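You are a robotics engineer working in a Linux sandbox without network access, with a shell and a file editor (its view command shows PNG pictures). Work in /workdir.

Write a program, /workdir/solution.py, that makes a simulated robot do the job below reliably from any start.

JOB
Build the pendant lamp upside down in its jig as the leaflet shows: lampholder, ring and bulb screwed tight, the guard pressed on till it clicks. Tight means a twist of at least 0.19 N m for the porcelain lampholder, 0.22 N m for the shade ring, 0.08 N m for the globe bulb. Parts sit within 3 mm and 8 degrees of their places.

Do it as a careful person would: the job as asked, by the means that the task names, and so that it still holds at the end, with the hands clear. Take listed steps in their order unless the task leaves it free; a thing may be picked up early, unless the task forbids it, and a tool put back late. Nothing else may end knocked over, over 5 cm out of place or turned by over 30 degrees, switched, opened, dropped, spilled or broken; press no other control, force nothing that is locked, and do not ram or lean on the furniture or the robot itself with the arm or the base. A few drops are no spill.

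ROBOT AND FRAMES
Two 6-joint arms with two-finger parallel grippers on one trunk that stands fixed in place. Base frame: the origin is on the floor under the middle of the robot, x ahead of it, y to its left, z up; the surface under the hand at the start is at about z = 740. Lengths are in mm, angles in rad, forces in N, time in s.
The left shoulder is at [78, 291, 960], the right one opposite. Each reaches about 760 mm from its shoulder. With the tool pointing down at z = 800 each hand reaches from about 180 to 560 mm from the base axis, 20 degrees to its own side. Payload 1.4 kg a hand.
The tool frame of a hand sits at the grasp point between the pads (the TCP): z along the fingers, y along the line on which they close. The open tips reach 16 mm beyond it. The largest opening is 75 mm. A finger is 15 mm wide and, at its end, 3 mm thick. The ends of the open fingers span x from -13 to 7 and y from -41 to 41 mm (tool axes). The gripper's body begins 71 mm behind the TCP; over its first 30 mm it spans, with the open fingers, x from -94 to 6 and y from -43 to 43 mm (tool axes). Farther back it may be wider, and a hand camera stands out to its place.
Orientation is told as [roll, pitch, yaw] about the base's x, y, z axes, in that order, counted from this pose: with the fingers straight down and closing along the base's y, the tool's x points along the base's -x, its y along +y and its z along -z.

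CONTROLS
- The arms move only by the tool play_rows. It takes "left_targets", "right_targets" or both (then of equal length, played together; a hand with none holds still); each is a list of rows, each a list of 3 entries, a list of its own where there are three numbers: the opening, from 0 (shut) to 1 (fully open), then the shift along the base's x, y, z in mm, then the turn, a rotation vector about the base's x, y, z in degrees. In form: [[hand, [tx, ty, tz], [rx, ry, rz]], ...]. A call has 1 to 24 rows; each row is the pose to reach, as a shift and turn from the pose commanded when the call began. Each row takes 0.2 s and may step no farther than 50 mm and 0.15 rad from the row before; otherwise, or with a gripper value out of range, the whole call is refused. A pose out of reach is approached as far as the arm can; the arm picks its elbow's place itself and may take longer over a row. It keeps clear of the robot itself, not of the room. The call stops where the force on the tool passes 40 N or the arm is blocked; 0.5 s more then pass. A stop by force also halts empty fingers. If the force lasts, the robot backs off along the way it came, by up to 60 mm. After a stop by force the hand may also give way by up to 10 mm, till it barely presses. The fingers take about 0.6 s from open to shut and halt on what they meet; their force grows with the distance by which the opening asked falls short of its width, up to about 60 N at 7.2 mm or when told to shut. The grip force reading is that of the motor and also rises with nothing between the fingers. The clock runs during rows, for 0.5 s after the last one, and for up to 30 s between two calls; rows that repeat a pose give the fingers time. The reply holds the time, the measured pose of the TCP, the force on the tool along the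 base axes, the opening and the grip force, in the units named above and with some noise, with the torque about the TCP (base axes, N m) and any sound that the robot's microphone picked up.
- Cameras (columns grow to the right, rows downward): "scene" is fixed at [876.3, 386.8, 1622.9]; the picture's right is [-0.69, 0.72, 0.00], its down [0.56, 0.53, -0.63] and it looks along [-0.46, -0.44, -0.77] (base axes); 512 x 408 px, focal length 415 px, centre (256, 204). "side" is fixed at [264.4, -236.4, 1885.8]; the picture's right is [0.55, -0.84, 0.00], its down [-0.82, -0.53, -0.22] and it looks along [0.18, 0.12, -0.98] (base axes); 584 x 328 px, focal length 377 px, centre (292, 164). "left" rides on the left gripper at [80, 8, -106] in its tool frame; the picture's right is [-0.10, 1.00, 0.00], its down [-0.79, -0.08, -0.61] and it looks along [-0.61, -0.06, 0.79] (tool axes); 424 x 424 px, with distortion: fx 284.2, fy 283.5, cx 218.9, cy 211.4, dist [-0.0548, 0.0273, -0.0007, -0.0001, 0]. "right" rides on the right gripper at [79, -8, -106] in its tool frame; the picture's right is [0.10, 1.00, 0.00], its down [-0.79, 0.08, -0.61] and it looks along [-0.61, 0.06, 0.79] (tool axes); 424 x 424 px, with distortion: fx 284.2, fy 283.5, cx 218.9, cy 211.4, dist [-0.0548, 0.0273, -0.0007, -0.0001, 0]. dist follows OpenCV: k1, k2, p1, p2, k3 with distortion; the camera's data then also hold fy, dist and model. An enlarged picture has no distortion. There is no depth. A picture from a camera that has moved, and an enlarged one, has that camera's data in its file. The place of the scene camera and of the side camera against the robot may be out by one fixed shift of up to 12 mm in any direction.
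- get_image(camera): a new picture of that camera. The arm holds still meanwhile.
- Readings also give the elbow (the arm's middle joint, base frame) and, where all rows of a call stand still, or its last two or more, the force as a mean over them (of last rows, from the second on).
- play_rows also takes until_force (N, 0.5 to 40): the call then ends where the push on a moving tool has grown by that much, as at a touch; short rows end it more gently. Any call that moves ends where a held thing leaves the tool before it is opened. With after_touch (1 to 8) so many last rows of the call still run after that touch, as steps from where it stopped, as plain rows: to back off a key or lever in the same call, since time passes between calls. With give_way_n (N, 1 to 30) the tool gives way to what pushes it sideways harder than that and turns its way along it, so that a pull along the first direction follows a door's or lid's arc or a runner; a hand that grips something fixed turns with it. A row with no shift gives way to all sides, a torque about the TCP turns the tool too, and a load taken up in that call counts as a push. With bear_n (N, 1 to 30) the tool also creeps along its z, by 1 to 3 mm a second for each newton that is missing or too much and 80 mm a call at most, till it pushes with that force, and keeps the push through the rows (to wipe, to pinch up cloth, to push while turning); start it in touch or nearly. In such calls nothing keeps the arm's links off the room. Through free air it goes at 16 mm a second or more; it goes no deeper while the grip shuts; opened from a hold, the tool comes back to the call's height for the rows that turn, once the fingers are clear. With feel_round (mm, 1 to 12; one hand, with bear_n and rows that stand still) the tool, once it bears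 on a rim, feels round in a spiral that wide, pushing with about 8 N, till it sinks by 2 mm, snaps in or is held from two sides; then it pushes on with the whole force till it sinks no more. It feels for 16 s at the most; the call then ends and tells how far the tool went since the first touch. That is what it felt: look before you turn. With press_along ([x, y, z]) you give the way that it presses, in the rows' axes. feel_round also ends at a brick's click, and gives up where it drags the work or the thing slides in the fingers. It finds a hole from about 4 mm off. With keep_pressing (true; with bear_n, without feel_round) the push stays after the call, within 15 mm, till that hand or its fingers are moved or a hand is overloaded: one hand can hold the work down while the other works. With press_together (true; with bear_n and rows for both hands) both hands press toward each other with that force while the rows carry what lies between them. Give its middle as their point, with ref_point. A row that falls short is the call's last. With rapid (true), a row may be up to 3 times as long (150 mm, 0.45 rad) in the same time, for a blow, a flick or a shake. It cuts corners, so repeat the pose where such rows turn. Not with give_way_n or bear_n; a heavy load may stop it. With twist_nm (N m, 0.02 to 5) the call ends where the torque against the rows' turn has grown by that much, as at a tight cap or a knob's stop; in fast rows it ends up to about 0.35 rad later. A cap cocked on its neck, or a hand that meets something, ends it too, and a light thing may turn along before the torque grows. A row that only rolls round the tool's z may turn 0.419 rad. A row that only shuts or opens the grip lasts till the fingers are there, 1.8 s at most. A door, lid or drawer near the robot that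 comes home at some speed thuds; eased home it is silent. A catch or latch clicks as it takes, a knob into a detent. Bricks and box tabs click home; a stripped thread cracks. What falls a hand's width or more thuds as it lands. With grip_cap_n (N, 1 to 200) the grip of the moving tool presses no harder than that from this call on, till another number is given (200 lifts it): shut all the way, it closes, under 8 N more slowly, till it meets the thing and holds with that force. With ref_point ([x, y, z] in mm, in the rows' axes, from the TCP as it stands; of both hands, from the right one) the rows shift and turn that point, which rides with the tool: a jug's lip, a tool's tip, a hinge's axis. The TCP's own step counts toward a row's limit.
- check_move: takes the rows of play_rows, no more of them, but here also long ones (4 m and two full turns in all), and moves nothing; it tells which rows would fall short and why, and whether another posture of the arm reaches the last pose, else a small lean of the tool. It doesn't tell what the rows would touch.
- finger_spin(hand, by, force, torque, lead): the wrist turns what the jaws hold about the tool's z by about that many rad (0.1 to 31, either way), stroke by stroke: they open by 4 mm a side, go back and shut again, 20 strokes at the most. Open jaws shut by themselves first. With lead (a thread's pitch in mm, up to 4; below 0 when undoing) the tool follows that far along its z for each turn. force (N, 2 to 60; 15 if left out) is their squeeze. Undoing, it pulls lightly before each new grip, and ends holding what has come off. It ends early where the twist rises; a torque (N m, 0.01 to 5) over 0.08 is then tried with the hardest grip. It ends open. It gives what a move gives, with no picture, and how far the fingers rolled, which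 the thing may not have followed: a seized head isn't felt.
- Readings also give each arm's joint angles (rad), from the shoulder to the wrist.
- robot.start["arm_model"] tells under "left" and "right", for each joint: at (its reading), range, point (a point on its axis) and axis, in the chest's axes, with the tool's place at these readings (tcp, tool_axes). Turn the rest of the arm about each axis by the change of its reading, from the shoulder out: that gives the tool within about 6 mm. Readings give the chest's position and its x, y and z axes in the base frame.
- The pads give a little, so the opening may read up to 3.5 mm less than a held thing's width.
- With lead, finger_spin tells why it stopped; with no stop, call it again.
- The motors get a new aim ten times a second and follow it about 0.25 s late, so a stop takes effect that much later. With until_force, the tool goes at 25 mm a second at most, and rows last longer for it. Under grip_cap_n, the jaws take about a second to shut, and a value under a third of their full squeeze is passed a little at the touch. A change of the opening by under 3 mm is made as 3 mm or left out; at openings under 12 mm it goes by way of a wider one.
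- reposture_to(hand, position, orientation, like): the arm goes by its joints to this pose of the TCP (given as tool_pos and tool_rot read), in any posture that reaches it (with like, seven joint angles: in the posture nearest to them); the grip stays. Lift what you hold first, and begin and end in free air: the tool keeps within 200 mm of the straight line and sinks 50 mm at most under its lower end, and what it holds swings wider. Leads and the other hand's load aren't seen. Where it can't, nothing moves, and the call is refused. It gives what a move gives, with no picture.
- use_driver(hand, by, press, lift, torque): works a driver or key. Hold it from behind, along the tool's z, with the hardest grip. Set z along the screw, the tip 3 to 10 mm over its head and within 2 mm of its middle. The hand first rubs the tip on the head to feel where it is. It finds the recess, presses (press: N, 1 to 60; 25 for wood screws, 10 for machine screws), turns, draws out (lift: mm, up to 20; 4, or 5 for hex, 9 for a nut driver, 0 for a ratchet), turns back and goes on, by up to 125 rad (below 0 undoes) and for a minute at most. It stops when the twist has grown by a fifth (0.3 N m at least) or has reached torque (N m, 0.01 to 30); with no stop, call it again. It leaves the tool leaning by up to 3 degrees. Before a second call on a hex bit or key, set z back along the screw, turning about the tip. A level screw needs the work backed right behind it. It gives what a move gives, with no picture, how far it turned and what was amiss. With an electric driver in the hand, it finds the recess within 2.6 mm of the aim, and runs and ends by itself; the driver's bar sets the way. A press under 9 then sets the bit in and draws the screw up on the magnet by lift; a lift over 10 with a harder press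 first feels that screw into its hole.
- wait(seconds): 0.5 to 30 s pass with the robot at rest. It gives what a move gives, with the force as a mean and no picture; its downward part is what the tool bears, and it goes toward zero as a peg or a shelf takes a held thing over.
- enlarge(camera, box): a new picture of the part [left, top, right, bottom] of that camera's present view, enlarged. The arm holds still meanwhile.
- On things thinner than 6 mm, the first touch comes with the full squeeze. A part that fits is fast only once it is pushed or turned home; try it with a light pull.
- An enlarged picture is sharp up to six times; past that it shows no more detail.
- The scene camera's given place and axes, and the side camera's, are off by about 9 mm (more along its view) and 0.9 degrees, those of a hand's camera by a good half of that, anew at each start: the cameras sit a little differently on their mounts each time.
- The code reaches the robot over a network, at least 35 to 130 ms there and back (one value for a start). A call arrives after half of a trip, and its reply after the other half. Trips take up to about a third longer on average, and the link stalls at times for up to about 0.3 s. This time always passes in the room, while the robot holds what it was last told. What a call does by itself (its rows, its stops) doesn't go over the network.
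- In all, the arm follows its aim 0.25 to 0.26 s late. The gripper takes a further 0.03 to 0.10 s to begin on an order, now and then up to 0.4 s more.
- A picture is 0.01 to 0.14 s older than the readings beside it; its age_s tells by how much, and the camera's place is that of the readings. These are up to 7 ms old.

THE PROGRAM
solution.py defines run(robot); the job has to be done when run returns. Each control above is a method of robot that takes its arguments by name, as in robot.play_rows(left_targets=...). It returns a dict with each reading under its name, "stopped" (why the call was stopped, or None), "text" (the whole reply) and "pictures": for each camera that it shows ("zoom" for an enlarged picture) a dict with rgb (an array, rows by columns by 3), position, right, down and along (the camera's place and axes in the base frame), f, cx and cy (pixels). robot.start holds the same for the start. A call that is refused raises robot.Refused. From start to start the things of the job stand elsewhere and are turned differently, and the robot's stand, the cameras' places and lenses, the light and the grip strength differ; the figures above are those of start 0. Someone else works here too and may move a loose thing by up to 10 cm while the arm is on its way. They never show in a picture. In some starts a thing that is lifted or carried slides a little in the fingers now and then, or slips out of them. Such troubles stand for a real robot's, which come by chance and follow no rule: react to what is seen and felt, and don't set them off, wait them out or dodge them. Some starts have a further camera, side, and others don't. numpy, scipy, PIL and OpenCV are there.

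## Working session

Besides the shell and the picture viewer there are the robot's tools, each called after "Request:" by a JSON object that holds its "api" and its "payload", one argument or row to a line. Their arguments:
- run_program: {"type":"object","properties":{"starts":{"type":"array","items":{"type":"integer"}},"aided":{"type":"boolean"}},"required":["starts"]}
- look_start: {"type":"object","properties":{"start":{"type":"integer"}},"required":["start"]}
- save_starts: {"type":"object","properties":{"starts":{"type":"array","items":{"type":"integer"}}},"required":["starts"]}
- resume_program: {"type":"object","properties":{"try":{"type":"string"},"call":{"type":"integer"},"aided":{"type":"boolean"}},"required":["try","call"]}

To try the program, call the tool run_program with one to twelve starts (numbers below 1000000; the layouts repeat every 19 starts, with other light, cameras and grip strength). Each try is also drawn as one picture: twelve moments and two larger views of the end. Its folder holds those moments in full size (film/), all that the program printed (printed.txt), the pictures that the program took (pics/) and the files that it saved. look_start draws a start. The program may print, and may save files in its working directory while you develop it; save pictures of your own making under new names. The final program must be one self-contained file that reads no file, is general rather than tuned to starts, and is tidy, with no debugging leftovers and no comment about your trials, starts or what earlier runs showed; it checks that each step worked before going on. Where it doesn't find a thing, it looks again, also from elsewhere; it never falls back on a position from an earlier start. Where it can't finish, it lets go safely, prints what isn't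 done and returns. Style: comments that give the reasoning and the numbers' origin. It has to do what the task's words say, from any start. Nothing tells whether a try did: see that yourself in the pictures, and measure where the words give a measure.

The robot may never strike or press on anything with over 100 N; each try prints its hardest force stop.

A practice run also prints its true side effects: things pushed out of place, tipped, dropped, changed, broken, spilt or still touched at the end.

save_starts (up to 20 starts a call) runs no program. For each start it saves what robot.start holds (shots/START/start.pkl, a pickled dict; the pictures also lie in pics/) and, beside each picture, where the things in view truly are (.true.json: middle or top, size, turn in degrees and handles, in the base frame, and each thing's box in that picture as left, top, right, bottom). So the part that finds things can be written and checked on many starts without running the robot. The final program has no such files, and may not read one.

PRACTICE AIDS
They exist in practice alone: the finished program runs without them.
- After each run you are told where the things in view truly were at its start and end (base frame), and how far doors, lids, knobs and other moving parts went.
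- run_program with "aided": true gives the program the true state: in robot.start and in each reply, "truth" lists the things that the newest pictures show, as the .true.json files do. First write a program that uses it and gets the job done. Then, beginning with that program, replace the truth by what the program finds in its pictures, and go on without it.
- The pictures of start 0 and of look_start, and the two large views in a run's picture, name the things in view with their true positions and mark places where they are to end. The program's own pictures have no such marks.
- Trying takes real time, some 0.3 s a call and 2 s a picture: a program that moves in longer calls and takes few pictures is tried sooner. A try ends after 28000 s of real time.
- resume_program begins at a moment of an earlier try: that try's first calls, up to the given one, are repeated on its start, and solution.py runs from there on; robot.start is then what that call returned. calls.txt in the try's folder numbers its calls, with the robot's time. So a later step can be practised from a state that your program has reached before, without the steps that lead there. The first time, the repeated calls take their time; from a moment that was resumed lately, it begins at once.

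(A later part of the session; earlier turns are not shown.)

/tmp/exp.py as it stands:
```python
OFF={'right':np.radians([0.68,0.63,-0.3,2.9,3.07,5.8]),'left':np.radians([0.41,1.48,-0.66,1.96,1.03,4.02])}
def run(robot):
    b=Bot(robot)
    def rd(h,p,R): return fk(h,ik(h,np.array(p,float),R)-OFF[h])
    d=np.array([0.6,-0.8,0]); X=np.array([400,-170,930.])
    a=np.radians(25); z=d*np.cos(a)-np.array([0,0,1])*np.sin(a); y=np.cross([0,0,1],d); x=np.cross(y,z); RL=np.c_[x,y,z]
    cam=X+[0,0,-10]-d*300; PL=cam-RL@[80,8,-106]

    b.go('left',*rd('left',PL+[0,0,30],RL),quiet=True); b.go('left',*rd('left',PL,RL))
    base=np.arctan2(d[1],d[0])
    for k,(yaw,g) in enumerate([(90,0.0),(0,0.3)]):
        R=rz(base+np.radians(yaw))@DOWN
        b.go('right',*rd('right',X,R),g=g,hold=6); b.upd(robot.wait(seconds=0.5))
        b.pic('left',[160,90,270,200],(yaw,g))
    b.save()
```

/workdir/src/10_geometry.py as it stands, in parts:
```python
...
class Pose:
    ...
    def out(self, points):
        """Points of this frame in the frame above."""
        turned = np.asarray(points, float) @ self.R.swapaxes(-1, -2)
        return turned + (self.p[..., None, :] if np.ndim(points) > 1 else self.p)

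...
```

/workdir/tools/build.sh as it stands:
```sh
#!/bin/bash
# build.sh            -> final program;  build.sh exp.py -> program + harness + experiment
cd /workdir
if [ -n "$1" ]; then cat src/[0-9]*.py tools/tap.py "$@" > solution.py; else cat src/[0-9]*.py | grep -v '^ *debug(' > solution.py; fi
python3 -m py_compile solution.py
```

```bash
cd /workdir && cat src/80_job.py
```

```text
# ---------------------------------------------------------------------------
# The job
# ---------------------------------------------------------------------------

# The leaflet's steps. The heights follow from the parts' sizes, and are those of a part's
# foot over the table: in the finished lamp, where it first meets what is under it, and
# where the fingers leave it. It is turned by up to turn degrees on its way down. With the
# fingers' pitch in the given range, the camera sees the foot and the guide, which is what
# the part is aimed at.
Step = namedtuple("Step", "kind seat entry release turn pitches guide")
STEPS = (
    Step("cup", 22, 39, 22, 70, (30, 60), "jig"),
    Step("lampholder", 66, 82, 73, 20, (0, 75), "cup"),
    Step("gasket", 87, 124, 123, 0, (0, 30), "lampholder"),
    Step("shade", 95.5, 124, 95.5, 0, (0, 30), "lampholder"),
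    Step("gasket", 98, 124, 123, 0, (0, 30), "lampholder"),
    Step("ring", 105.5, 124, 114, 0, (0, 30), "lampholder"),
    Step("bulb", 100, 124, 108, 30, (0, 55), "lampholder"),
    Step("guard", 162.5, 170.5, 165, 0, (0, 50), "shade"),
)

# Pitch (mm), grip (N) and the twist to stop at (N m). That is a good twice what the task
# asks, as the joints' friction blurs the reading by about 0.1 N m, and well below the
# 0.7 to 0.8 N m at which these grips begin to slip.
Thread = namedtuple("Thread", "pitch grip twist")
THREADS = {"lampholder": Thread(1.7, 60, 0.42), "ring": Thread(2.3, 60, 0.5), "bulb": Thread(3.6, 20, 0.22)}

# Where to aim (mm off the axis), first and after a part has landed on an edge.
AIMS = np.vstack([np.zeros((2, 3)), circle(2, 0, 5)[[0, 2, 4, 1, 3]]])


class Job(Handler):
    def __init__(self, robot):
        super().__init__(robot)
        self.axis = None  # the point on the table under the lamp

    def over_axis(self, height):
        return Pose(self.axis + UP * height)

    def sight(self, kind):
        """How far off its known place the jig or a fitted part shows from where the builder is
        now. Aiming by that takes out what is left of the arm's errors in this posture."""
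        guide = next(thing for thing in self.built + [self.jig] if thing.kind == kind)
        known, top = guide.pose, UP * guide.shape.height
        self.refit(self.builder, guide, 6)
        shift, guide.pose = guide.pose.out(top) - known.out(top), known
        debug("sight", kind, shift)
        return shift

    def make_room(self, step):
        """Put aside the parts that the shade, once on, would keep the hands from."""
        shade = Thing("shade to come", self.over_axis(step.seat), SHAPES["shade"])
        for thing in self.loose("gasket", "ring", "bulb", "guard"):
            now = self.picks(thing)[0].max()
            self.things.append(shade)
            then = self.picks(thing)[0].max()
            self.things.remove(shade)
            if then < 0.5 * now:
                self.put_aside(thing, [self.axis])

    def hexagon_turn(self, view, cup):
        """By how many degrees the held cup has to go clockwise to match the jig's socket."""
        fits = [fit_pose(view, NIPPLE, cup.pose.spun(a), [0.7, 0.7, 0.3, 0.3, 0.3, 8], [(CUP_BODY, cup.pose)])
                for a in range(0, 60, 10)]
        best = max(fits, key=lambda fit: fit.support)
        debug("hexagon", np.array([(fit.support, np.degrees(np.arctan2(*(fit.pose.R[:, 0] @ self.jig.pose.R)[1::-1])) % 60) for fit in fits]).ravel())
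        if best.support < 0.5:
            raise Setback("the cup's hexagon doesn't show")
        x, y, _ = best.pose.R[:, 0] @ self.jig.pose.R
        return np.degrees(np.arctan2(y, x)) % 60

    def put_on(self, thing, step):
        """Fetch a part, lower it into its place and leave it there."""
        arm, place, entry = self.builder, self.over_axis(step.release), step.entry - step.release
        approach = place.shifted(2 * UP), entry + LIFT, step.turn
        self.fetch(thing, self.builder_options(thing, *approach, step.pitches)[0])
        for aim in AIMS:
            self.bring(arm, *approach)
            view = self.check_hold(arm)
            self.align(arm, place, entry + 24, self.hexagon_turn(view, thing) if step.kind == "cup" else 0)
            aimed = place.shifted(self.sight(step.guide) + aim)
            self.align(arm, aimed, entry + 15)
            self.check_hold(arm)
            if self.lower(arm, aimed, entry):
                break
            arm.glide(arm.tool.shifted(UP * (place.p[2] + entry + LIFT - thing.pose.p[2])), step=8)
            self.check_hold(arm)
        else:
            raise Setback(f"the {step.kind} doesn't go into its place")
        self.let_go(arm)
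        if step.kind == "guard":
            self.press_home(thing, step)

    def lower(self, arm, place, entry):
        """Lower the held part from 15 mm over its entry to a place. Whether it got there.

        Steps of about 7 mm are long enough to overcome the joints' friction, and short
        enough to press with no more than about 20 N if the part lands on an edge.
        """
        thing = arm.held
        for height in np.linspace(entry + 15, 0, round((entry + 15) / 7) + 1)[1:]:
            # Turning keeps a close-fitting spigot from sticking.
            self.align(arm, place, height, turn=10 * (thing.kind in ("lampholder", "bulb") and height < entry))
            wriggles = thing.kind == "cup" and entry - 7 < height < entry
            if wriggles:  # to and fro, dying away, so that the hexagon's corners find the socket's
                angles = np.linspace(9, 0, 24) * np.sin(np.arange(24) * np.pi / 5)
                arm.play(arm.solve(arm.tool.turned(rot_z(angles * RAD), place.p)))
            debug("state", arm, f"h{height:.0f} {thing.pose.p - place.p}")
            if thing.pose.p[2] > place.p[2] + height + (2.2 if wriggles else 4.5):
                break
        with suppress(BadHold):  # in its place much of it may be hidden
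            self.check_hold(arm)
        debug("lowered", thing.pose.p - place.p, thing.pose.axis / RAD)
        return thing.pose.p[2] < place.p[2] + 4.5 and angle_between(thing.pose.axis, UP) < 8

    def has_clicked(self):
        return "snap" in self.builder.heard or "click" in self.builder.heard

    def poise(self, thing, step, opening, high=np.zeros(3)):
        """Bring the fingertips over a part that lies on the lamp, if possible with one of them on
        its high side. Returns the tool's pose at which they have pushed it to its seat."""
        arm, thing.pose = self.builder, self.over_axis(step.seat)
        pitches = np.array([18, 12, 24, 6, 30, 38, 46]) * RAD
        tips = thing.pose.spun(TURNS)[:, None] * Pose(UP * thing.shape.height, rot_y(-pitches) @ DOWN)
        tools = tips * Pose([-6, 0, -16])  # a pitched finger touches with the front edge of its end
        scores = self.rate(arm, tools.shifted(UP * 5), opening, HOVER) * (1 + 3 * np.abs(tools.R[..., 1] @ high))
        if not scores.any():
            raise Setback(f"the hand can't get at the {step.kind}")
        tool = tools[np.unravel_index(scores.argmax(), scores.shape)]
        across = np.cross(UP, tool.R[:, 1])
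        tool = tool.shifted(8 * across * (across @ high))
        arm.opening = opening
        self.go(arm, arm.solve(tool.shifted(UP * (step.entry - step.seat + 26))))
        return tool

    def push(self, tool, heights, force):
        """Go down through some heights over a pose, till a force is passed or something clicks,
        and come up again. Each step of 5 mm that is held up adds about 7 N."""
        arm = self.builder
        for height in heights:
            stopped = arm.glide(tool.shifted(UP * height))
            debug("state", arm, f"push{height:.0f} {arm.tool.p - tool.p}")
            if stopped or arm.reads("contact_force")[2] > force or self.has_clicked():
                break
        arm.glide(tool.shifted(UP * HOVER), step=8)

    def push_down(self, gasket, step, force):
        """Push a gasket that clings to the barrel toward its seat, and 2 mm past it.

        The two fingertips pass 3 mm clear of the barrel. A cocked gasket wedges, so they are
        set to meet its high side first.
        """
        high = -gasket.pose.axis * [1, 1, 0] / max(norm(gasket.pose.axis[:2]), 0.15)
        top = gasket.pose.out(gasket.shape.skin)[:, 2].max() - TABLE - step.seat - gasket.shape.height
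        tool = self.poise(gasket, step, 46, high)
        self.push(tool.shifted(self.sight(step.guide)), np.linspace(top + 8, -2, round(top / 5) + 3), force)

    def press_home(self, guard, step):
        """Press the guard on till it clicks. That may take 25 N, under which its hub would slide
        through a grip, so the fingertips press on the hub's top instead. The arm and the lamp
        yield by a third of a millimetre per newton, so the push has to aim well past the seat."""
        self.push(self.poise(guard, step, 4), np.r_[18, 10, 3, -np.arange(2, 18, 0.8)], 30)
        if not self.has_clicked():
            raise Setback("the guard doesn't click")

    def screw(self, thing, step):
        """Turn a part clockwise, stroke by stroke, till it is tight.

        The fingers stay pitched and swing round the lamp's axis, since the arm doesn't
        reach far enough to stand straight over it.
        """
        arm, thread, seat = self.builder, THREADS[step.kind], self.over_axis(step.seat)
        for span in (120, 90, 60, 30):
            scores, tools = self.builder_options(thing, seat, 8, span, step.pitches)
            if scores.max() > 0.25:
                break
        if not scores.any():
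            raise Setback(f"the hand can't turn the {step.kind}")
        tool = tools[np.unravel_index(scores.argmax(), scores.shape)]
        arm.opening = OPEN  # a part that isn't screwed in yet may lean
        self.go(arm, arm.solve(backed_off(tool, HOVER)))
        for height in (30, 18, 8):
            arm.glide(backed_off(tool, height), step=8)
        debug("screw", step.kind, span, scores.max(), angle_between(tool.axis, -UP))
        total, was_stopped = 0, False
        while total < 6 * 360:  # the longest thread takes three turns
            arm.glide(tool, step=8)
            self.grip(arm, thing, GRIPS[step.kind][0].width, thread.grip)
            start, stopped = arm.tool, False
            # The stop comes 0.3 s late, so the rows are slow.
            for angles in np.array_split(np.full(round(span / 2.5), 2.5), np.ceil(span / 60)):
                angles = np.cumsum(angles)
                path = arm.tool.turned(rot_z(-angles * RAD), seat.p).shifted(np.outer(angles / 360, -UP * thread.pitch))
                # The stop goes by how much the twist grows within the call.
                more = thread.twist - np.clip(arm.reads("moment")[2], 0, thread.twist / 2)
                stopped = arm.play(arm.solve(path), twist_nm=float(more)) or arm.reads("moment")[2] > thread.twist
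                debug("state", arm, f"{-vector_of(arm.tool.R @ start.R.T)[2] / RAD:.0f}d")
                if stopped:
                    break
            turned = -vector_of(arm.tool.R @ start.R.T)[2] / RAD
            total += max(turned, 20)
            # One stop may be a knock or friction. It is tight if, taken afresh, it stops at once.
            if stopped and was_stopped and turned < 20:
                return self.let_go(arm)
            was_stopped = stopped
            arm.set_jaws(arm.reads("width") + PLAY + 2)
            arm.play(arm.solve(tool.turned(rot_z(-np.linspace(turned, 0, int(abs(turned) / 6) + 2)[1:] * RAD), seat.p)))
        raise Setback(f"the {step.kind} doesn't get tight")

    def look_on_lamp(self, thing, step):
        """Whether a part shows on the lamp's axis, straight or cocked; notes its pose."""
        heights = np.linspace(step.seat, step.entry, round((step.entry - step.seat) / 8) + 1)
        poses = [self.over_axis(height) for height in heights]
        leaning = [tilt for pose in poses for tilt in pose.tilts((8, 18), pose.p)]
        cocked = [tilt for pose in poses for tilt in pose.tilts((8, 18, 30, 42, 55), pose.p)]
        if norm(self.builder.tool.p - poses[0].p) < 200:
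            view = self.builder.look(poses[0].out(UP * thing.shape.height / 2), thing.size + 20)
            fit = self.fit(view, thing, leaning, 6, lean=5, depth=4) or self.fit(view, thing, cocked, 10, lean=8)
            if fit:
                thing.pose = fit.pose
                return True
        return self.inspect(thing, cocked, 10, [self.builder], tries=3, lean=8)

    def is_within(self, thing, low, high, lean):
        """Whether a part stands on the lamp's axis between two heights. Beside the task's
        3 mm this allows 1 mm for the camera."""
        off = thing.pose.p - self.axis
        is_upright = angle_between(thing.pose.axis, UP) < lean
        return is_upright and norm(off[:2]) < 4 + lean / 4 and low - 4 < off[2] < high + 4

    def is_seated(self, thing, step):
        """A part that is screwed in can't lean, so there the height tells."""
        return self.is_within(thing, step.seat, step.seat, 12 if step.kind in THREADS else 6)

    def is_on(self, thing, step):
        """Whether a part has got so far that it needn't be picked up again."""
        if step.kind == "guard":
            return self.has_clicked()
        if step.kind == "gasket":
            return self.is_within(thing, step.seat, step.entry - 3, 35)
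        if step.kind in THREADS:
            return self.is_within(thing, step.seat, step.release, 25)
        return self.is_seated(thing, step)

    def confirm(self, thing, step, test):
        seen = self.look_on_lamp(thing, step)
        debug("on lamp", step.kind, bool(seen), thing.pose.p - self.axis - UP * step.seat, thing.pose.axis / RAD)
        if not (seen and test(thing, step)):
            raise Setback(f"the {step.kind} doesn't sit on the lamp as it should")

    def relocate(self, step):
        """Find the part again that was last in work."""
        thing, near = self.in_work, self.in_work.middle
        if thing.kind != step.kind or norm((near - self.axis)[:2]) > 40 or not self.look_on_lamp(thing, step):
            self.things.remove(thing)
            try:
                self.find(thing.kind, near)
            except Setback:  # keep its last place in mind for the next search
                self.things.append(thing)
                raise
        self.in_work = None

    def attempt(self, step):
        if self.in_work:
            self.relocate(step)
        if step.kind == "shade":
            self.make_room(step)
        things = self.loose(step.kind) or [self.find(step.kind, self.axis)]
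        thing = self.in_work = min(things, key=lambda t: norm(t.middle - self.axis))
        if not self.is_on(thing, step):
            self.put_on(thing, step)
            debug("checkpoint", self, f"{len(self.built)}_on")
            self.confirm(thing, step, self.is_on)
        if step.kind in THREADS:
            self.screw(thing, step)
            self.confirm(thing, step, self.is_on)
        if step.kind == "gasket":  # it should lie flatter than the task asks, as the next part comes on it
            for force in (6, 9, 12, 16, 20, 25):
                if self.is_within(thing, step.seat, step.seat - 2, 4):
                    break
                self.push_down(thing, step, force)
                self.confirm(thing, step, self.is_on)
        if not self.is_seated(thing, step):
            raise Setback(f"the {step.kind} isn't on its seat")
        debug("SEATED", step.kind, thing.pose.p - self.axis - UP * step.seat, thing.pose.axis / RAD)
        thing.pose, self.in_work = self.over_axis(step.seat), None
        self.built.append(thing)

    def complete(self, step):
        """Try a step till it is done, unless the same goes wrong again and again."""
        setbacks, self.builder.heard, self.shunned = [], "", {}
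        while len(setbacks) < 12 and all(setbacks.count(setback) < 5 for setback in setbacks):
            try:
                return self.attempt(step)
            except Setback as setback:
                print(f"Setback: {setback}.")
                debug("SETBACK", setback)
                setbacks.append(str(setback))
                self.clear_hands()
        raise Setback(f"the {step.kind} couldn't be fitted")

    def build(self):
        self.look_over()
        self.axis = self.jig.pose.p
        for step in STEPS:
            debug("checkpoint", self, f"{len(self.built)}_built")
            self.complete(step)

    def withdraw(self):
        with suppress(Setback):
            self.clear_hands()
        for arm in self.arms:
            with suppress(Setback):
                self.park(arm)


def run(robot):
    job = Job(robot)
    try:
        job.build()
        print("The lamp is built.")
    except Setback as setback:
        print(f"Giving up: {setback}. Not done:", ", ".join(step.kind for step in STEPS[len(job.built):]))
    job.withdraw()
```

```bash
cd /workdir && cat exp/aims.py && cat exp/path.txt && grep CHECKPOINT runs/042_start66/dbg.txt | head -3; cat runs/051*/dbg.txt | grep -i '^aim\|^AIM' | head -40
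```

```text
@guarded
def run(robot, box):
    job, tap = resume(robot, open('/workdir/exp/path.txt').read().strip(), Job); box.append(tap)
    np.set_printoptions(precision=1); self = job; step = STEPS[1]; thing = job.loose('lampholder')[0]
    arm, place, entry = self.builder, self.over_axis(step.release), step.entry - step.release
    approach = place.shifted(2 * UP), entry + LIFT, step.turn
    self.fetch(thing, self.builder_options(thing, *approach, step.pitches)[0])
    out = unit((place.p - arm.base) * [1, 1, 0]); side = np.cross(UP, out)
    for s in (0, 1.2, -1.2):
        res = []
        for r in (-3, -2.2, -1.4, -0.7, 0, 0.8, 1.6):
            self.bring(arm, *approach); self.check_hold(arm)
            self.align(arm, place, entry + 24)
            aimed = place.shifted(self.sight(step.guide) + r * out + s * side)
            self.align(arm, aimed, entry + 15); self.check_hold(arm)
            res.append(f"{r}:{'IN' if self.lower(arm, aimed, entry) else '--'}")
            if res[-1].endswith('IN'): self.align(arm, aimed, 6, turn=-10)
            arm.glide(arm.tool.shifted(UP * (place.p[2] + entry + LIFT - thing.pose.p[2])), step=8)
        note('AIM side', s, *res)
/workdir/runs/042_start66/state_1_built.pkl
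CHECKPOINT 0_built after call 116
CHECKPOINT 0_on after call 142
CHECKPOINT 1_built after call 143
AIM side 0 -3:-- -2.2:IN -1.4:-- -0.7:IN 0:-- 0.8:-- 1.6:--
AIM side 1.2 -3:IN -2.2:IN -1.4:IN -0.7:-- 0:-- 0.8:-- 1.6:--
AIM side -1.2 -3:IN -2.2:-- -1.4:-- -0.7:-- 0:-- 0.8:-- 1.6:--
```

```bash
cd /workdir && cat src/40_arm.py src/50_bench.py
```

```text
# ---------------------------------------------------------------------------
# One arm: its true pose from its readings, its moves and its camera
# ---------------------------------------------------------------------------

OPEN = 75.0  # the largest opening

# The gripper as balls (x, y, z, radius) in the tool frame, measured in pictures of it.
# A finger's y counts from its inner face.
FINGER_END = np.array([(5.5, 1.5, 14.5, 1.5), (-2.5, 1.5, 14.5, 1.5), (4.5, 2.5, 6, 2.5), (-10, 2.5, 5, 2.5),
                       (3, 4, -8, 4), (-9, 4, -8, 4), (-21, 4, -8, 4)])
FINGER_ROOT = np.array([(0, 7, -24, 7), (-18, 7, -24, 7), (-37, 7, -26, 7), (-4, 12, -45, 11), (-26, 12, -45, 11),
                        (-48, 12, -43, 11), (-68, 12, -48, 11), (-85, 12, -53, 11)])
PALM = np.array([(x, y, -67, 13) for x in (-83, -57, -31, -6) for y in (-29, 0, 29)])
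BEHIND = np.array([(-44, 0, -100, 30), (-44, 0, -140, 30), (-85, 0, -90, 14),
                   (20, 0, -113, 8), (50, 0, -113, 8), (81, 0, -114, 19)])
# The wrist's motors in the wrist's frame, and the forearm in the elbow's.
WRIST_BALLS = np.array([(0, 0, 0, 45), (0, 0, 74, 40), (-70, 0, 74, 40)])
FOREARM_BALLS = np.array([(-60, 0, 100, 38), (-60, 0, 170, 38)])
ALL_WAYS = unit(np.array(list(product((-1.0, 0.0, 1.0), repeat=3))))


def finger(balls, opening, side):
    return (balls + [0, opening / 2, 0, 0]) * [1, side, 1, 1]


def camera_pose(picture):
    axes = np.c_[picture["right"], picture["down"], picture["along"]]
    return Pose(picture["position"], Rotation.from_matrix(axes).as_matrix())


class Setback(Exception):
    """A step didn't go as planned."""


class BadHold(Setback):
    """A held part isn't where it should be in the fingers."""


class Arm:
    """Joint angles q are always those of the readings; poses are always true ones.

    errors turns the one into the other. It holds the offsets of the six joints, the
    shift (3) and tilt (2) of the arm's stand, and the shift (3) and turn (3) of the
    camera on its mount.
    """

    def __init__(self, robot, name):
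        self.robot, self.name, self.reply = robot, name, robot.start
        self.base = robot.start["chest position"] + np.array(robot.start["arm_model"][name]["point"][0]) * [1, 1, 0]
        self.outward = np.sign(self.base[1])
        picture = robot.start["pictures"][name]
        self.mount = self.pose_as_read().inv() * camera_pose(picture).shifted(-self.base)
        self.lens = {key: picture[key] for key in ("f", "cx", "cy")}
        self.size = len(picture["rgb"])
        self.errors = np.zeros(17)
        self.wood = None     # the table's tone in its camera
        self.opening = OPEN  # as ordered; 0 while it grips
        self.held = None     # the thing in the fingers
        self.hold = None     # its pose in the tool's frame
        self.gripped = 0     # the width at which the fingers took it
        self.heard = ""

    def reads(self, what):
        return np.array(self.reply[f"{self.name}_{what}"])

    def pose_as_read(self):
        turn = Rotation.from_euler("xyz", self.reads("tool_rot")).as_matrix()
        return Pose(self.reads("tool_pos") - self.base, turn @ DOWN)

    @property
    def q(self):
        return joints(self.pose_as_read())

    @property
    def tool(self):
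        return self.frames(self.q)[2]

    def stand(self):
        return Pose(self.base + self.errors[6:9], rot_x(self.errors[9]) @ rot_y(self.errors[10]))

    def frames(self, q):
        stand = self.stand()
        return [stand * frame for frame in links(q + self.errors[:6])]

    def solve(self, tool):
        return joints(self.stand().inv() * tool) - self.errors[:6]

    def eye(self):
        """The camera's pose in the tool's frame."""
        return self.mount * Pose(self.errors[11:14], rot_of(self.errors[14:]))

    def camera(self, q):
        return self.frames(q)[2] * self.eye()

    def posture(self, pan, radius, height, pitch):
        """Joint angles with the arm swung outward by pan and the fingers pitched outward."""
        turn = rot_z(pan * RAD * self.outward)
        return joints(Pose(turn @ [radius, 0, height - self.base[2]], turn @ rot_y(-pitch * RAD) @ DOWN))

    def range_of(self, point):
        return norm((point - self.base)[..., :2], axis=-1)

    def leeway(self, q):
        """How far (rad) the joints are from their limits, both as read and in truth. The
        arm may swing 65 degrees toward the other one, which is parked beyond that."""
        both = np.stack([q, q + self.errors[:6]])
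        return np.minimum(np.minimum(both - LOW, HIGH - both).min((0, -1)), 65 * RAD + q[..., 0] * self.outward)

    def balls(self, q, opening):
        """Centres and radii of the balls that stand for the hand and forearm. The radii hold
        a margin, which shrinks toward the fingertips; those may just touch a thing."""
        whole, body = np.vstack([FINGER_END, FINGER_ROOT]), np.vstack([PALM, BEHIND])
        hand = np.vstack([finger(whole, 0, -1), finger(whole, 0, 1), body])
        sides = np.repeat([-1, 1, 0], [len(whole), len(whole), len(body)])
        elbow, wrist, tool = self.frames(q)
        spread = np.multiply.outer(opening / 2, sides)[..., None] * tool.R[..., None, :, 1]
        centres = [tool.out(hand[:, :3]) + spread, wrist.out(WRIST_BALLS[:, :3]), elbow.out(FOREARM_BALLS[:, :3])]
        radii = np.r_[hand[:, 3] + np.minimum(-hand[:, 2] / 20, 5), WRIST_BALLS[:, 3] + 8, FOREARM_BALLS[:, 3] + 8]
        return np.concatenate(centres, -2), radii

    def play(self, path, **how):
        """Play joint angles as rows. Rows count from the commanded pose, which the tool
        trails a little, so counting from the pose as read takes out the last call's lag."""
        here, poses = self.pose_as_read(), links(np.array(path))[2]
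        turns = np.degrees(vector_of(poses.R @ here.R.T))
        rows = [[self.opening / OPEN, shift.tolist(), turn.tolist()] for shift, turn in zip(poses.p - here.p, turns)]
        try:
            self.reply = self.robot.play_rows(**{self.name + "_targets": rows}, **how)
        except self.robot.Refused as refusal:
            raise Setback(f"a move was refused ({refusal})") from refusal
        self.heard += self.reply.get("heard") or ""
        debug("play", self)
        if self.held:
            self.held.pose = self.tool * self.hold
            if "left the tool" in (self.reply["stopped"] or "") or self.reads("width") < 0.5 * self.gripped:
                debug("DROP", self.held.kind, self.held.middle)
                kind, self.held = self.held.kind, None
                raise Setback(f"the {kind} has slipped out of the fingers")
        return self.reply["stopped"]

    def follow(self, corners):
        """Go through free air along straight lines in joint space, and come to rest."""
        corners = np.vstack([self.q, corners])
        fine = np.vstack([np.linspace(a, b, 200) for a, b in zip(corners, corners[1:])])
        tool = links(fine)[2]
        turn = norm(np.diff(tool.R, axis=0), axis=(1, 2)) / np.sqrt(2)
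        # A row may step 50 mm and 0.15 rad; these steps leave room for the lag. A load goes
        # more gently, so that it doesn't swing in the fingers, or fly far if it slips.
        step = 18 if self.held else 32
        rows = np.r_[0, np.cumsum(np.maximum(norm(np.diff(tool.p, axis=0), axis=1) / step, turn / 0.11))]
        n = int(rows[-1]) + 2
        path = fine[np.searchsorted(rows, np.linspace(0, rows[-1], n + 1)[1:] - 1e-9)]
        for part in np.array_split(path, n // 22 + 1):
            stopped = self.play(np.vstack([part, part[-1:], part[-1:]]))
            if stopped or norm(self.pose_as_read().p - links(part[-1])[2].p) > 12:
                raise Setback(f"the {self.name} arm was held up on its way")

    def glide(self, goal, step=12.0, rest=2, **how):
        """Take the tool straight to a pose, in rows of a few mm or a third as many degrees."""
        here = self.tool
        n = int(max(norm(goal.p - here.p), 3 * norm(vector_of(goal.R @ here.R.T)) / RAD) / step) + 1
        n = min(n, 24 - rest)
        return self.play(self.solve(here.toward(goal, np.minimum(np.arange(1, n + rest + 1) / n, 1))), **how)

    def set_jaws(self, opening, force=60):
        """Open to a width, or with opening 0 grip with a force. Returns the width reached."""
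        self.opening = min(opening, OPEN)
        self.play([self.q] * 4, grip_cap_n=force)
        return float(self.reads("width"))

    def look(self, point=None, radius=None):
        """A View of a ball about a point, or of all that the camera sees."""
        box = np.array([0, 0, self.size, self.size], float)
        if point is not None:
            c = self.camera(self.q).into(point)
            depth = max(c[2], 50)
            middle = c[:2] / depth * self.lens["f"] + [self.lens["cx"], self.lens["cy"]]
            half = np.clip(radius * norm(c) / depth ** 2 * self.lens["f"], self.size / 10, self.size / 2)
            middle = np.clip(middle, half, self.size - half)
            box = np.r_[middle - half, middle + half]
        picture = self.robot.enlarge(camera=self.name, box=np.round(box).tolist())["pictures"]["zoom"]
        q = joints((camera_pose(picture) * self.mount.inv()).shifted(-self.base))
        view = View(picture, self, q)
        # The mask needs a wider margin as long as the camera's mount is unknown.
        tool, margin = self.frames(q)[2], 1.5 if self.errors.any() else 5.0
        pieces = [PALM * [1, 4, 1, 1]]  # the fingers' racks stand out sideways
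        for side in (-1, 1):
            end, root = (finger(balls, self.reads("width"), side) for balls in (FINGER_END, FINGER_ROOT))
            pieces += [end, np.vstack([end[-3:], root, root[3:] - [0, 0, 18, 0]])]
        for balls in pieces:
            skin = balls[:, None, :3] + (balls[:, None, 3:] + margin) * ALL_WAYS
            view.hide(tool.out(skin.reshape(-1, 3)))
        return view

# ---------------------------------------------------------------------------
# The bench: what stands where, and how a hand gets past it
# ---------------------------------------------------------------------------

# Postures as Arm.posture takes them. Parked, a hand is clear of all that the other can
# reach. The high postures, over any part of the table, are what routes lift toward.
PARKED = (55, 260, 1020, 8)
HIGH_POSTURES = ((300, 1030, 12), (420, 1050, 25), (540, 1020, 40))


def shortest_way(corners, tolls, is_clear, longest=np.inf):
    """The cheapest way from the first corner to the second over any of the others, in legs up
    to some length, or None. Legs are checked only as they come up, since that is slow."""
    keep = np.r_[True, True, is_clear(corners[2:])]
    corners, tolls, checked = corners[keep], tolls[keep], set()
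    lengths = norm(corners[:, None] - corners, axis=-1)
    costs = np.where(lengths < longest, (lengths + 0.02) * (tolls[:, None] + tolls), np.inf)
    while len(checked) < 600:
        following, way = dijkstra(costs, indices=1, return_predecessors=True)[1], [0]
        if following[0] < 0:
            break
        while way[-1] != 1:
            way.append(following[way[-1]])
        for a, b in set(zip(way, way[1:])) - checked:
            checked.add((a, b))
            if not is_clear(np.linspace(corners[a], corners[b], int(lengths[a, b] / 0.03) + 2)).all():
                costs[a, b] = costs[b, a] = np.inf
                break
        else:
            return corners[way[1:]]
    return None


class Bench:
    def __init__(self, robot):
        self.chance = np.random.default_rng(0)
        self.arms = [Arm(robot, "left"), Arm(robot, "right")]
        # The robot's own beam, as measured in pictures. It overhangs the table in places.
        self.things = [Thing("beam", Pose([40, 0, 803]), box(244, 864, 59))]
        self.things += [Thing("shoulder", Pose(arm.base - UP * 100), Turned([(0, 0), (55, 0), (55, 150), (0, 150)]))
                        for arm in self.arms]
        # Till the table has been looked over, the hands stay above the tallest part.
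        self.floor = TABLE + 100
        self.table = None  # its outline, as far as that is known

    def all_of(self, kind):
        return [thing for thing in self.things if thing.kind == kind]

    def gap(self, points, skip=()):
        """Each point's distance from the nearest thing."""
        gap = np.full(points.shape[:-1], np.inf)
        for thing in self.things:
            if thing not in skip:
                near = np.abs(points - thing.middle).max(-1) < thing.size + Turned.PAD
                distance = thing.bulk.distance(thing.pose.into(points[near]))
                gap[near] = np.minimum(gap[near], np.where(distance < Turned.PAD - 1, distance, np.inf))
        return gap

    def clearance(self, arm, q, opening=None, skip=(), floor_weight=1.0):
        """The least gap round the arm at each q. Without an opening it is taken as it
        is now, with what it holds."""
        centres, radii = arm.balls(q, arm.reads("width") if opening is None else opening)
        if arm.held and opening is None:
            load = (arm.frames(q)[2] * arm.hold).out(arm.held.bulk.skin)
            centres, radii = np.concatenate([centres, load], -2), np.r_[radii, np.zeros(load.shape[-2])]
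            skip = (*skip, arm.held)
        over_floor = centres[..., 2] - radii - self.floor
        return np.minimum(self.gap(centres, skip) - radii, over_floor * floor_weight).min(-1)

    def low_corners(self, arm, ends):
        """Postures for carrying a load, on and beside the direct way, and a toll for each. A
        load that slips tumbles the farther the higher it was, and is lost beside the table."""
        line = arm.frames(np.linspace(*ends, int(norm(ends[1] - ends[0]) / 0.25) + 3))[2]
        bottom = (line * arm.hold).out(arm.held.bulk.skin)[..., 2].min(-1, keepdims=True)
        side = unit(np.cross(UP, line.p[-1] - line.p[0]))
        corners = np.vstack([arm.solve(line.shifted(UP * (TABLE + height - bottom) + side * offset))
                             for height in (35, 60, 95, 135, 180, 230) for offset in (0, -60, 60, -120, 120)])
        corners = np.vstack([ends, corners[arm.leeway(corners) > 0.05]])
        load = (arm.frames(corners)[2] * arm.hold).out(arm.held.bulk.skin)
        beyond = np.maximum(self.table.distance(load.mean(-2)), 0)
        return corners, (load[..., 2].min(-1) - TABLE + 30 + 3 * beyond) ** 2

    def route(self, arm, goal):
        """Corners of a short way to the joint angles goal. Away from its ends it keeps 25 mm
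        from all things. An empty hand stays 100 mm over the table, above any thing that has
        been moved unseen; a load is carried low if it can be."""
        ends = np.array([arm.q, goal])
        clearance = partial(self.clearance, arm, floor_weight=0.8 if arm.held else 0.25)
        room, places = clearance(ends), arm.frames(ends)[2].p

        def is_clear(path, widen=0.15):
            away = norm(arm.frames(path)[2].p[:, None] - places, axis=-1)
            return clearance(path) > np.minimum((room + widen * away).min(1), 25) - 2

        if arm.held:
            way = shortest_way(*self.low_corners(arm, ends), is_clear, longest=0.55)
            if way is not None:
                return way
            debug("no low way")
        tops = [(q, np.r_[q[0], arm.posture(0, *high)[1:5], q[5]]) for q in ends for high in HIGH_POSTURES]
        corners = np.vstack([ends] + [q + part * (top - q) for q, top in tops for part in (0.2, 0.4, 0.7, 1.0)])
        for widen in (0.15, 0.1, 0.05, 0.0):
            way = shortest_way(corners, np.ones(len(corners)), partial(is_clear, widen=widen))
            if way is not None:
                return way
            # Lifting won't do, so also try postures round about the ends.
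            more = ends.repeat(40, 0) + self.chance.normal(0, 0.25, (80, 6))
            corners = np.vstack([corners, more[arm.leeway(more) > 0.05]])
        raise Setback(f"the {arm.name} arm has no clear way")

    def park(self, arm):
        goal = arm.posture(*PARKED)
        if np.abs(arm.q - goal).max() > 0.05:
            arm.follow(self.route(arm, goal))

    def go(self, arm, goal):
        for other in self.arms:
            if other is not arm:
                self.park(other)
        arm.follow(self.route(arm, goal))

    def viewpoints(self, arm, point, distance, skip=(), leans=(15, 30, 45)):
        """Joint angles at which the camera has a clear sight of a point, the handiest first.

        The picture is free of the fingers about a line 19 degrees off the tool's z.
        """
        lean, heading, roll, far = np.array(list(product(leans, range(0, 360, 20), range(0, 360, 20), (1, 1.3, 1.7)))).T
        R = rot_z(heading * RAD) @ rot_y(-lean * RAD) @ DOWN @ rot_z(roll * RAD)
        eye = Pose(point - R[..., 2] * (distance * far)[:, None], R)
        q = arm.solve(eye * Pose(arm.eye().p, rot_y(-19 * RAD)).inv())
        cost = 4 * far + np.abs(lean - 30) / 20 + np.abs(q[:, 4:]).sum(1) - 3 * np.minimum(arm.leeway(q), 0.4)
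        cost += self.chance.uniform(0, 0.7, len(cost))  # so that a second look differs from the first
        ok = np.nonzero(arm.leeway(q) > 0.05)[0]
        ok = ok[np.argsort(cost[ok])]
        ok = ok[self.clearance(arm, q[ok]) > 20]
        sight = np.linspace(eye.p[ok], point, 12, axis=1)[:, :10]
        return q[ok[self.gap(sight, skip).min(1) > 20]]
```

```bash
cd /workdir && tools/build.sh exp/aims.py && echo ok
```

```text
ok
```

Request:
{"api": "resume_program", "payload": {
  "try": "042_start66",
  "call": 143
}}

```text
start 66: the program ran to its end; ended at 733 s after 250 calls; force stops 0; side effects: lamp holder is still touched; picture: runs/052_start66/film.png
truly, at the start (base frame, mm): socket cup middle [412.0, 139.0, 770.0], turned -174.0 degrees; shade gasket middle [686.0, -288.0, 744.0], turned -94.0 degrees; dome shade middle [564.0, -16.0, 777.0], turned -4.0 degrees; shade gasket middle [404.0, -478.0, 744.0], turned -120.0 degrees; porcelain lampholder middle [501.0, 237.0, 769.0], turned -49.0 degrees; shade ring middle [417.0, -637.0, 747.0], turned -109.0 degrees; globe bulb middle [409.0, -265.0, 759.0], turned 104.0 degrees; wire guard middle [633.0, -531.0, 771.0], turned 88.0 degrees; parts block middle [405.0, -20.0, 755.0], turned -90.0 degrees
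truly, at the end (base frame, mm): socket cup middle [561.0, -270.0, 792.0], turned 30.0 degrees; shade gasket middle [686.0, -288.0, 744.0], turned -94.0 degrees; dome shade middle [564.0, -16.0, 777.0], turned -4.0 degrees; shade gasket middle [404.0, -478.0, 744.0], turned -120.0 degrees; porcelain lampholder middle [563.0, -273.0, 875.0], turned -127.0 degrees; shade ring middle [417.0, -637.0, 747.0], turned -109.0 degrees; globe bulb middle [409.0, -265.0, 759.0], turned 104.0 degrees; wire guard middle [633.0, -531.0, 771.0], turned 88.0 degrees; parts block middle [405.0, -20.0, 755.0], turned -90.0 degrees; lamp leaflet middle [895.0, -207.0, 873.0], turned -88.0 degrees
```

```bash
cd /workdir; grep '^AIM' runs/052*/dbg.txt; grep -v '^fit\|^play' runs/052*/dbg.txt | grep '^hop\|^state\|^lowered\|^sight\|^hold' | cut -c1-190 | head -60
```

```text
AIM side 0 -3:IN -2.2:IN -1.4:IN -0.7:-- 0:-- 0.8:-- 1.6:--
AIM side 1.2 -3:IN -2.2:IN -1.4:IN -0.7:-- 0:-- 0.8:-- 1.6:--
AIM side -1.2 -3:-- -2.2:IN -1.4:IN -0.7:-- 0:-- 0.8:-- 1.6:--
hop lampholder right 0 60 pick 0.66 cost 1.30 None
hold lampholder [ 0.  -0.4  0.1] [ 0.3  0.1 57.3]
hold lampholder [-0.4 -0.7  0.7] [ 0.2  0.  57.3]
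sight cup [ 0.9  0.8 -0.2]
hold lampholder [-0.2 -0.1  0.1] [-0.1 -0.1 57.3]
hold lampholder [-0.1 -0.1  0.3] [-0.4  0.1 57.3]
lowered [0.8 0.5 1.3] [-0.7 -0.  57.3]
hold lampholder [-0.  -0.  -0.4] [ 0.5 -0.1 57.3]
sight cup [-0.2  1.8 -0.2]
hold lampholder [0.4 0.  0.1] [-0.1  0.1 57.3]
hold lampholder [-0.4  0.2  0.4] [-0.3  0.1 57.3]
lowered [ 1.  -0.3  0.8] [-0.1  0.  57.3]
hold lampholder [ 0.4 -0.1 -0.2] [ 0.3 -0.1 57.3]
sight cup [-0.5  0.9 -0.1]
hold lampholder [-0.1 -0.2 -0.3] [-0.1 -0.1 57.3]
hold lampholder [0.1 0.4 0.2] [-0.3  0.1 57.3]
lowered [ 1.4  0.7 -0.4] [-0.5  0.  57.3]
hold lampholder [-0.1 -0.2  0.1] [ 0.5  0.  57.3]
sight cup [-0.1  0.4  0.1]
hold lampholder [ 0.1 -0.1 -0.2] [-0.1 -0.1 57.3]
hold lampholder [-0.4  0.1  0.5] [-0.5  0.1 57.3]
lowered [ 6.2 -0.6  6.7] [-1.9  0.3 57.3]
hold lampholder [ 0.2  0.1 -0.4] [ 0.6 -0.1 57.3]
sight cup [ 0.9  1.5 -0. ]
hold lampholder [ 0.3 -0.1 -0.1] [-0.2  0.1 57.3]
hold lampholder [-0.3  0.   0.3] [-0.3 -0.  57.3]
lowered [ 4.3 -1.4  5.7] [-1.5  0.7 57.3]
hold lampholder [ 0.1 -0.1 -0.4] [ 0.5  0.  57.3]
sight cup [1.2 0.2 0. ]
hold lampholder [-0.   0.3  0.1] [-0.1 -0.1 57.3]
hold lampholder [-0.4 -0.6  0.3] [ 0.1  0.2 57.3]
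lowered [ 5.3 -1.1  7.6] [-1.2  0.2 57.3]
hold lampholder [ 0.4  0.2 -0.5] [ 0.6 -0.1 57.3]
sight cup [ 0.8  2.  -0.1]
hold lampholder [-0.1  0.3  0.4] [-0.1  0.  57.3]
hold lampholder [-0.  -0.3  0.2] [ 0.2  0.1 57.3]
lowered [ 4.5 -1.6  7.2] [-1.1  0.7 57.3]
hold lampholder [ 0.5  0.2 -0.6] [ 0.7  0.  57.3]
sight cup [ 0.9  0.6 -0. ]
hold lampholder [-0.3 -0.1  0.3] [-0.1  0.1 57.3]
hold lampholder [-0.3  0.1 -0. ] [-0.7 -0.2 57.3]
lowered [1.  0.1 0. ] [-0.7  0.1 57.3]
hold lampholder [ 0.2 -0.2 -0.1] [ 0.4 -0.1 57.3]
sight cup [-0.2 -0.2 -0.3]
hold lampholder [0.1 0.4 0.1] [ 0.1  0.  57.3]
hold lampholder [-0.2 -0.4  0.1] [-0.3  0.  57.3]
lowered [2.1 0.1 0.6] [-0.7  0.3 57.3]
hold lampholder [0.5 0.2 0.4] [-1.4  0.1 57.3]
sight cup [-0.  -0.6 -0.1]
hold lampholder [-0.  -0.4  0.2] [-0.  -0.1 57.3]
hold lampholder [-0.1  0.1 -0.3] [-0.3  0.1 57.3]
lowered [1.4 0.8 0.4] [-0.8  0.1 57.3]
hold lampholder [ 0.1 -0.1 -0.2] [ 0.3 -0.1 57.3]
sight cup [-0.3  0.4  0.2]
hold lampholder [ 0.2 -0.1 -0.1] [-0.  -0.1 57.3]
hold lampholder [-0.4  0.3  0.7] [-0.3  0.1 57.3]
lowered [4.8 0.2 5.5] [-1.5  0.6 57.3]
hold lampholder [ 0.2 -0.1 -0.6] [ 0.4  0.  57.3]
sight cup [ 1.1  1.8 -0. ]
hold lampholder [ 0.3 -0.   0.3] [-0.  -0.2 57.3]
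```

```bash
cd /workdir && python3 - <<'E'
import glob,re
for d in sorted(glob.glob('runs/03[469]_*')+glob.glob('runs/04[2346]_*')):
    try: L=open(d+'/dbg.txt').read().split('\n')
    except: continue
    on=False; out=[]; pitch=None
    for l in L:
        if l.startswith('CHECKPOINT 1_built'): on=True
        if l.startswith('CHECKPOINT 1_on') or l.startswith('CHECKPOINT 2_built'): on=False
        if not on: continue
        if l.startswith('hop lampholder') and l.endswith('None'): out.append('p'+l.split()[4]+l.split()[2][0])
        if l.startswith('lowered'):
            v=[float(x) for x in re.findall(r'-?\d+\.?\d*',l)[:3]]
            out.append('IN' if v[2]<4.5 else f'--')
    print(d[5:], *out)
E
```

```text
034_start0 p60r IN
034_start1 p40r --
034_start2 p60r IN
034_start5 p60r IN
034_start6 p40r IN
034_start7 p40r IN
036_start41 p50r IN
036_start42 p60r IN
036_start46 p50r IN
036_start47 p60r IN
036_start48 p60r IN
036_start49 p40r IN
039_start50 p60r IN
039_start51 p40r IN
039_start52 p60r IN
039_start53 p40r IN
039_start54 p20r IN
039_start55 p20l IN
039_start56 p40r IN
042_start63 p30r IN
042_start66 p60r -- -- -- IN
042_start67 p60r -- -- -- IN
042_start69 p60r -- -- -- IN
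042_start79 p50r -- IN
042_start89 p40r IN
043_start68 p40r IN
043_start71 p60r -- -- -- IN
044_start72 p40r IN
044_start73 p20r IN
044_start74 p20l IN
046_start75 p40r IN
046_start76 p60r p30r IN
046_start77 p40r -- IN
046_start78 p60r -- IN
046_start80 p60r IN
046_start81 p60r -- IN
```

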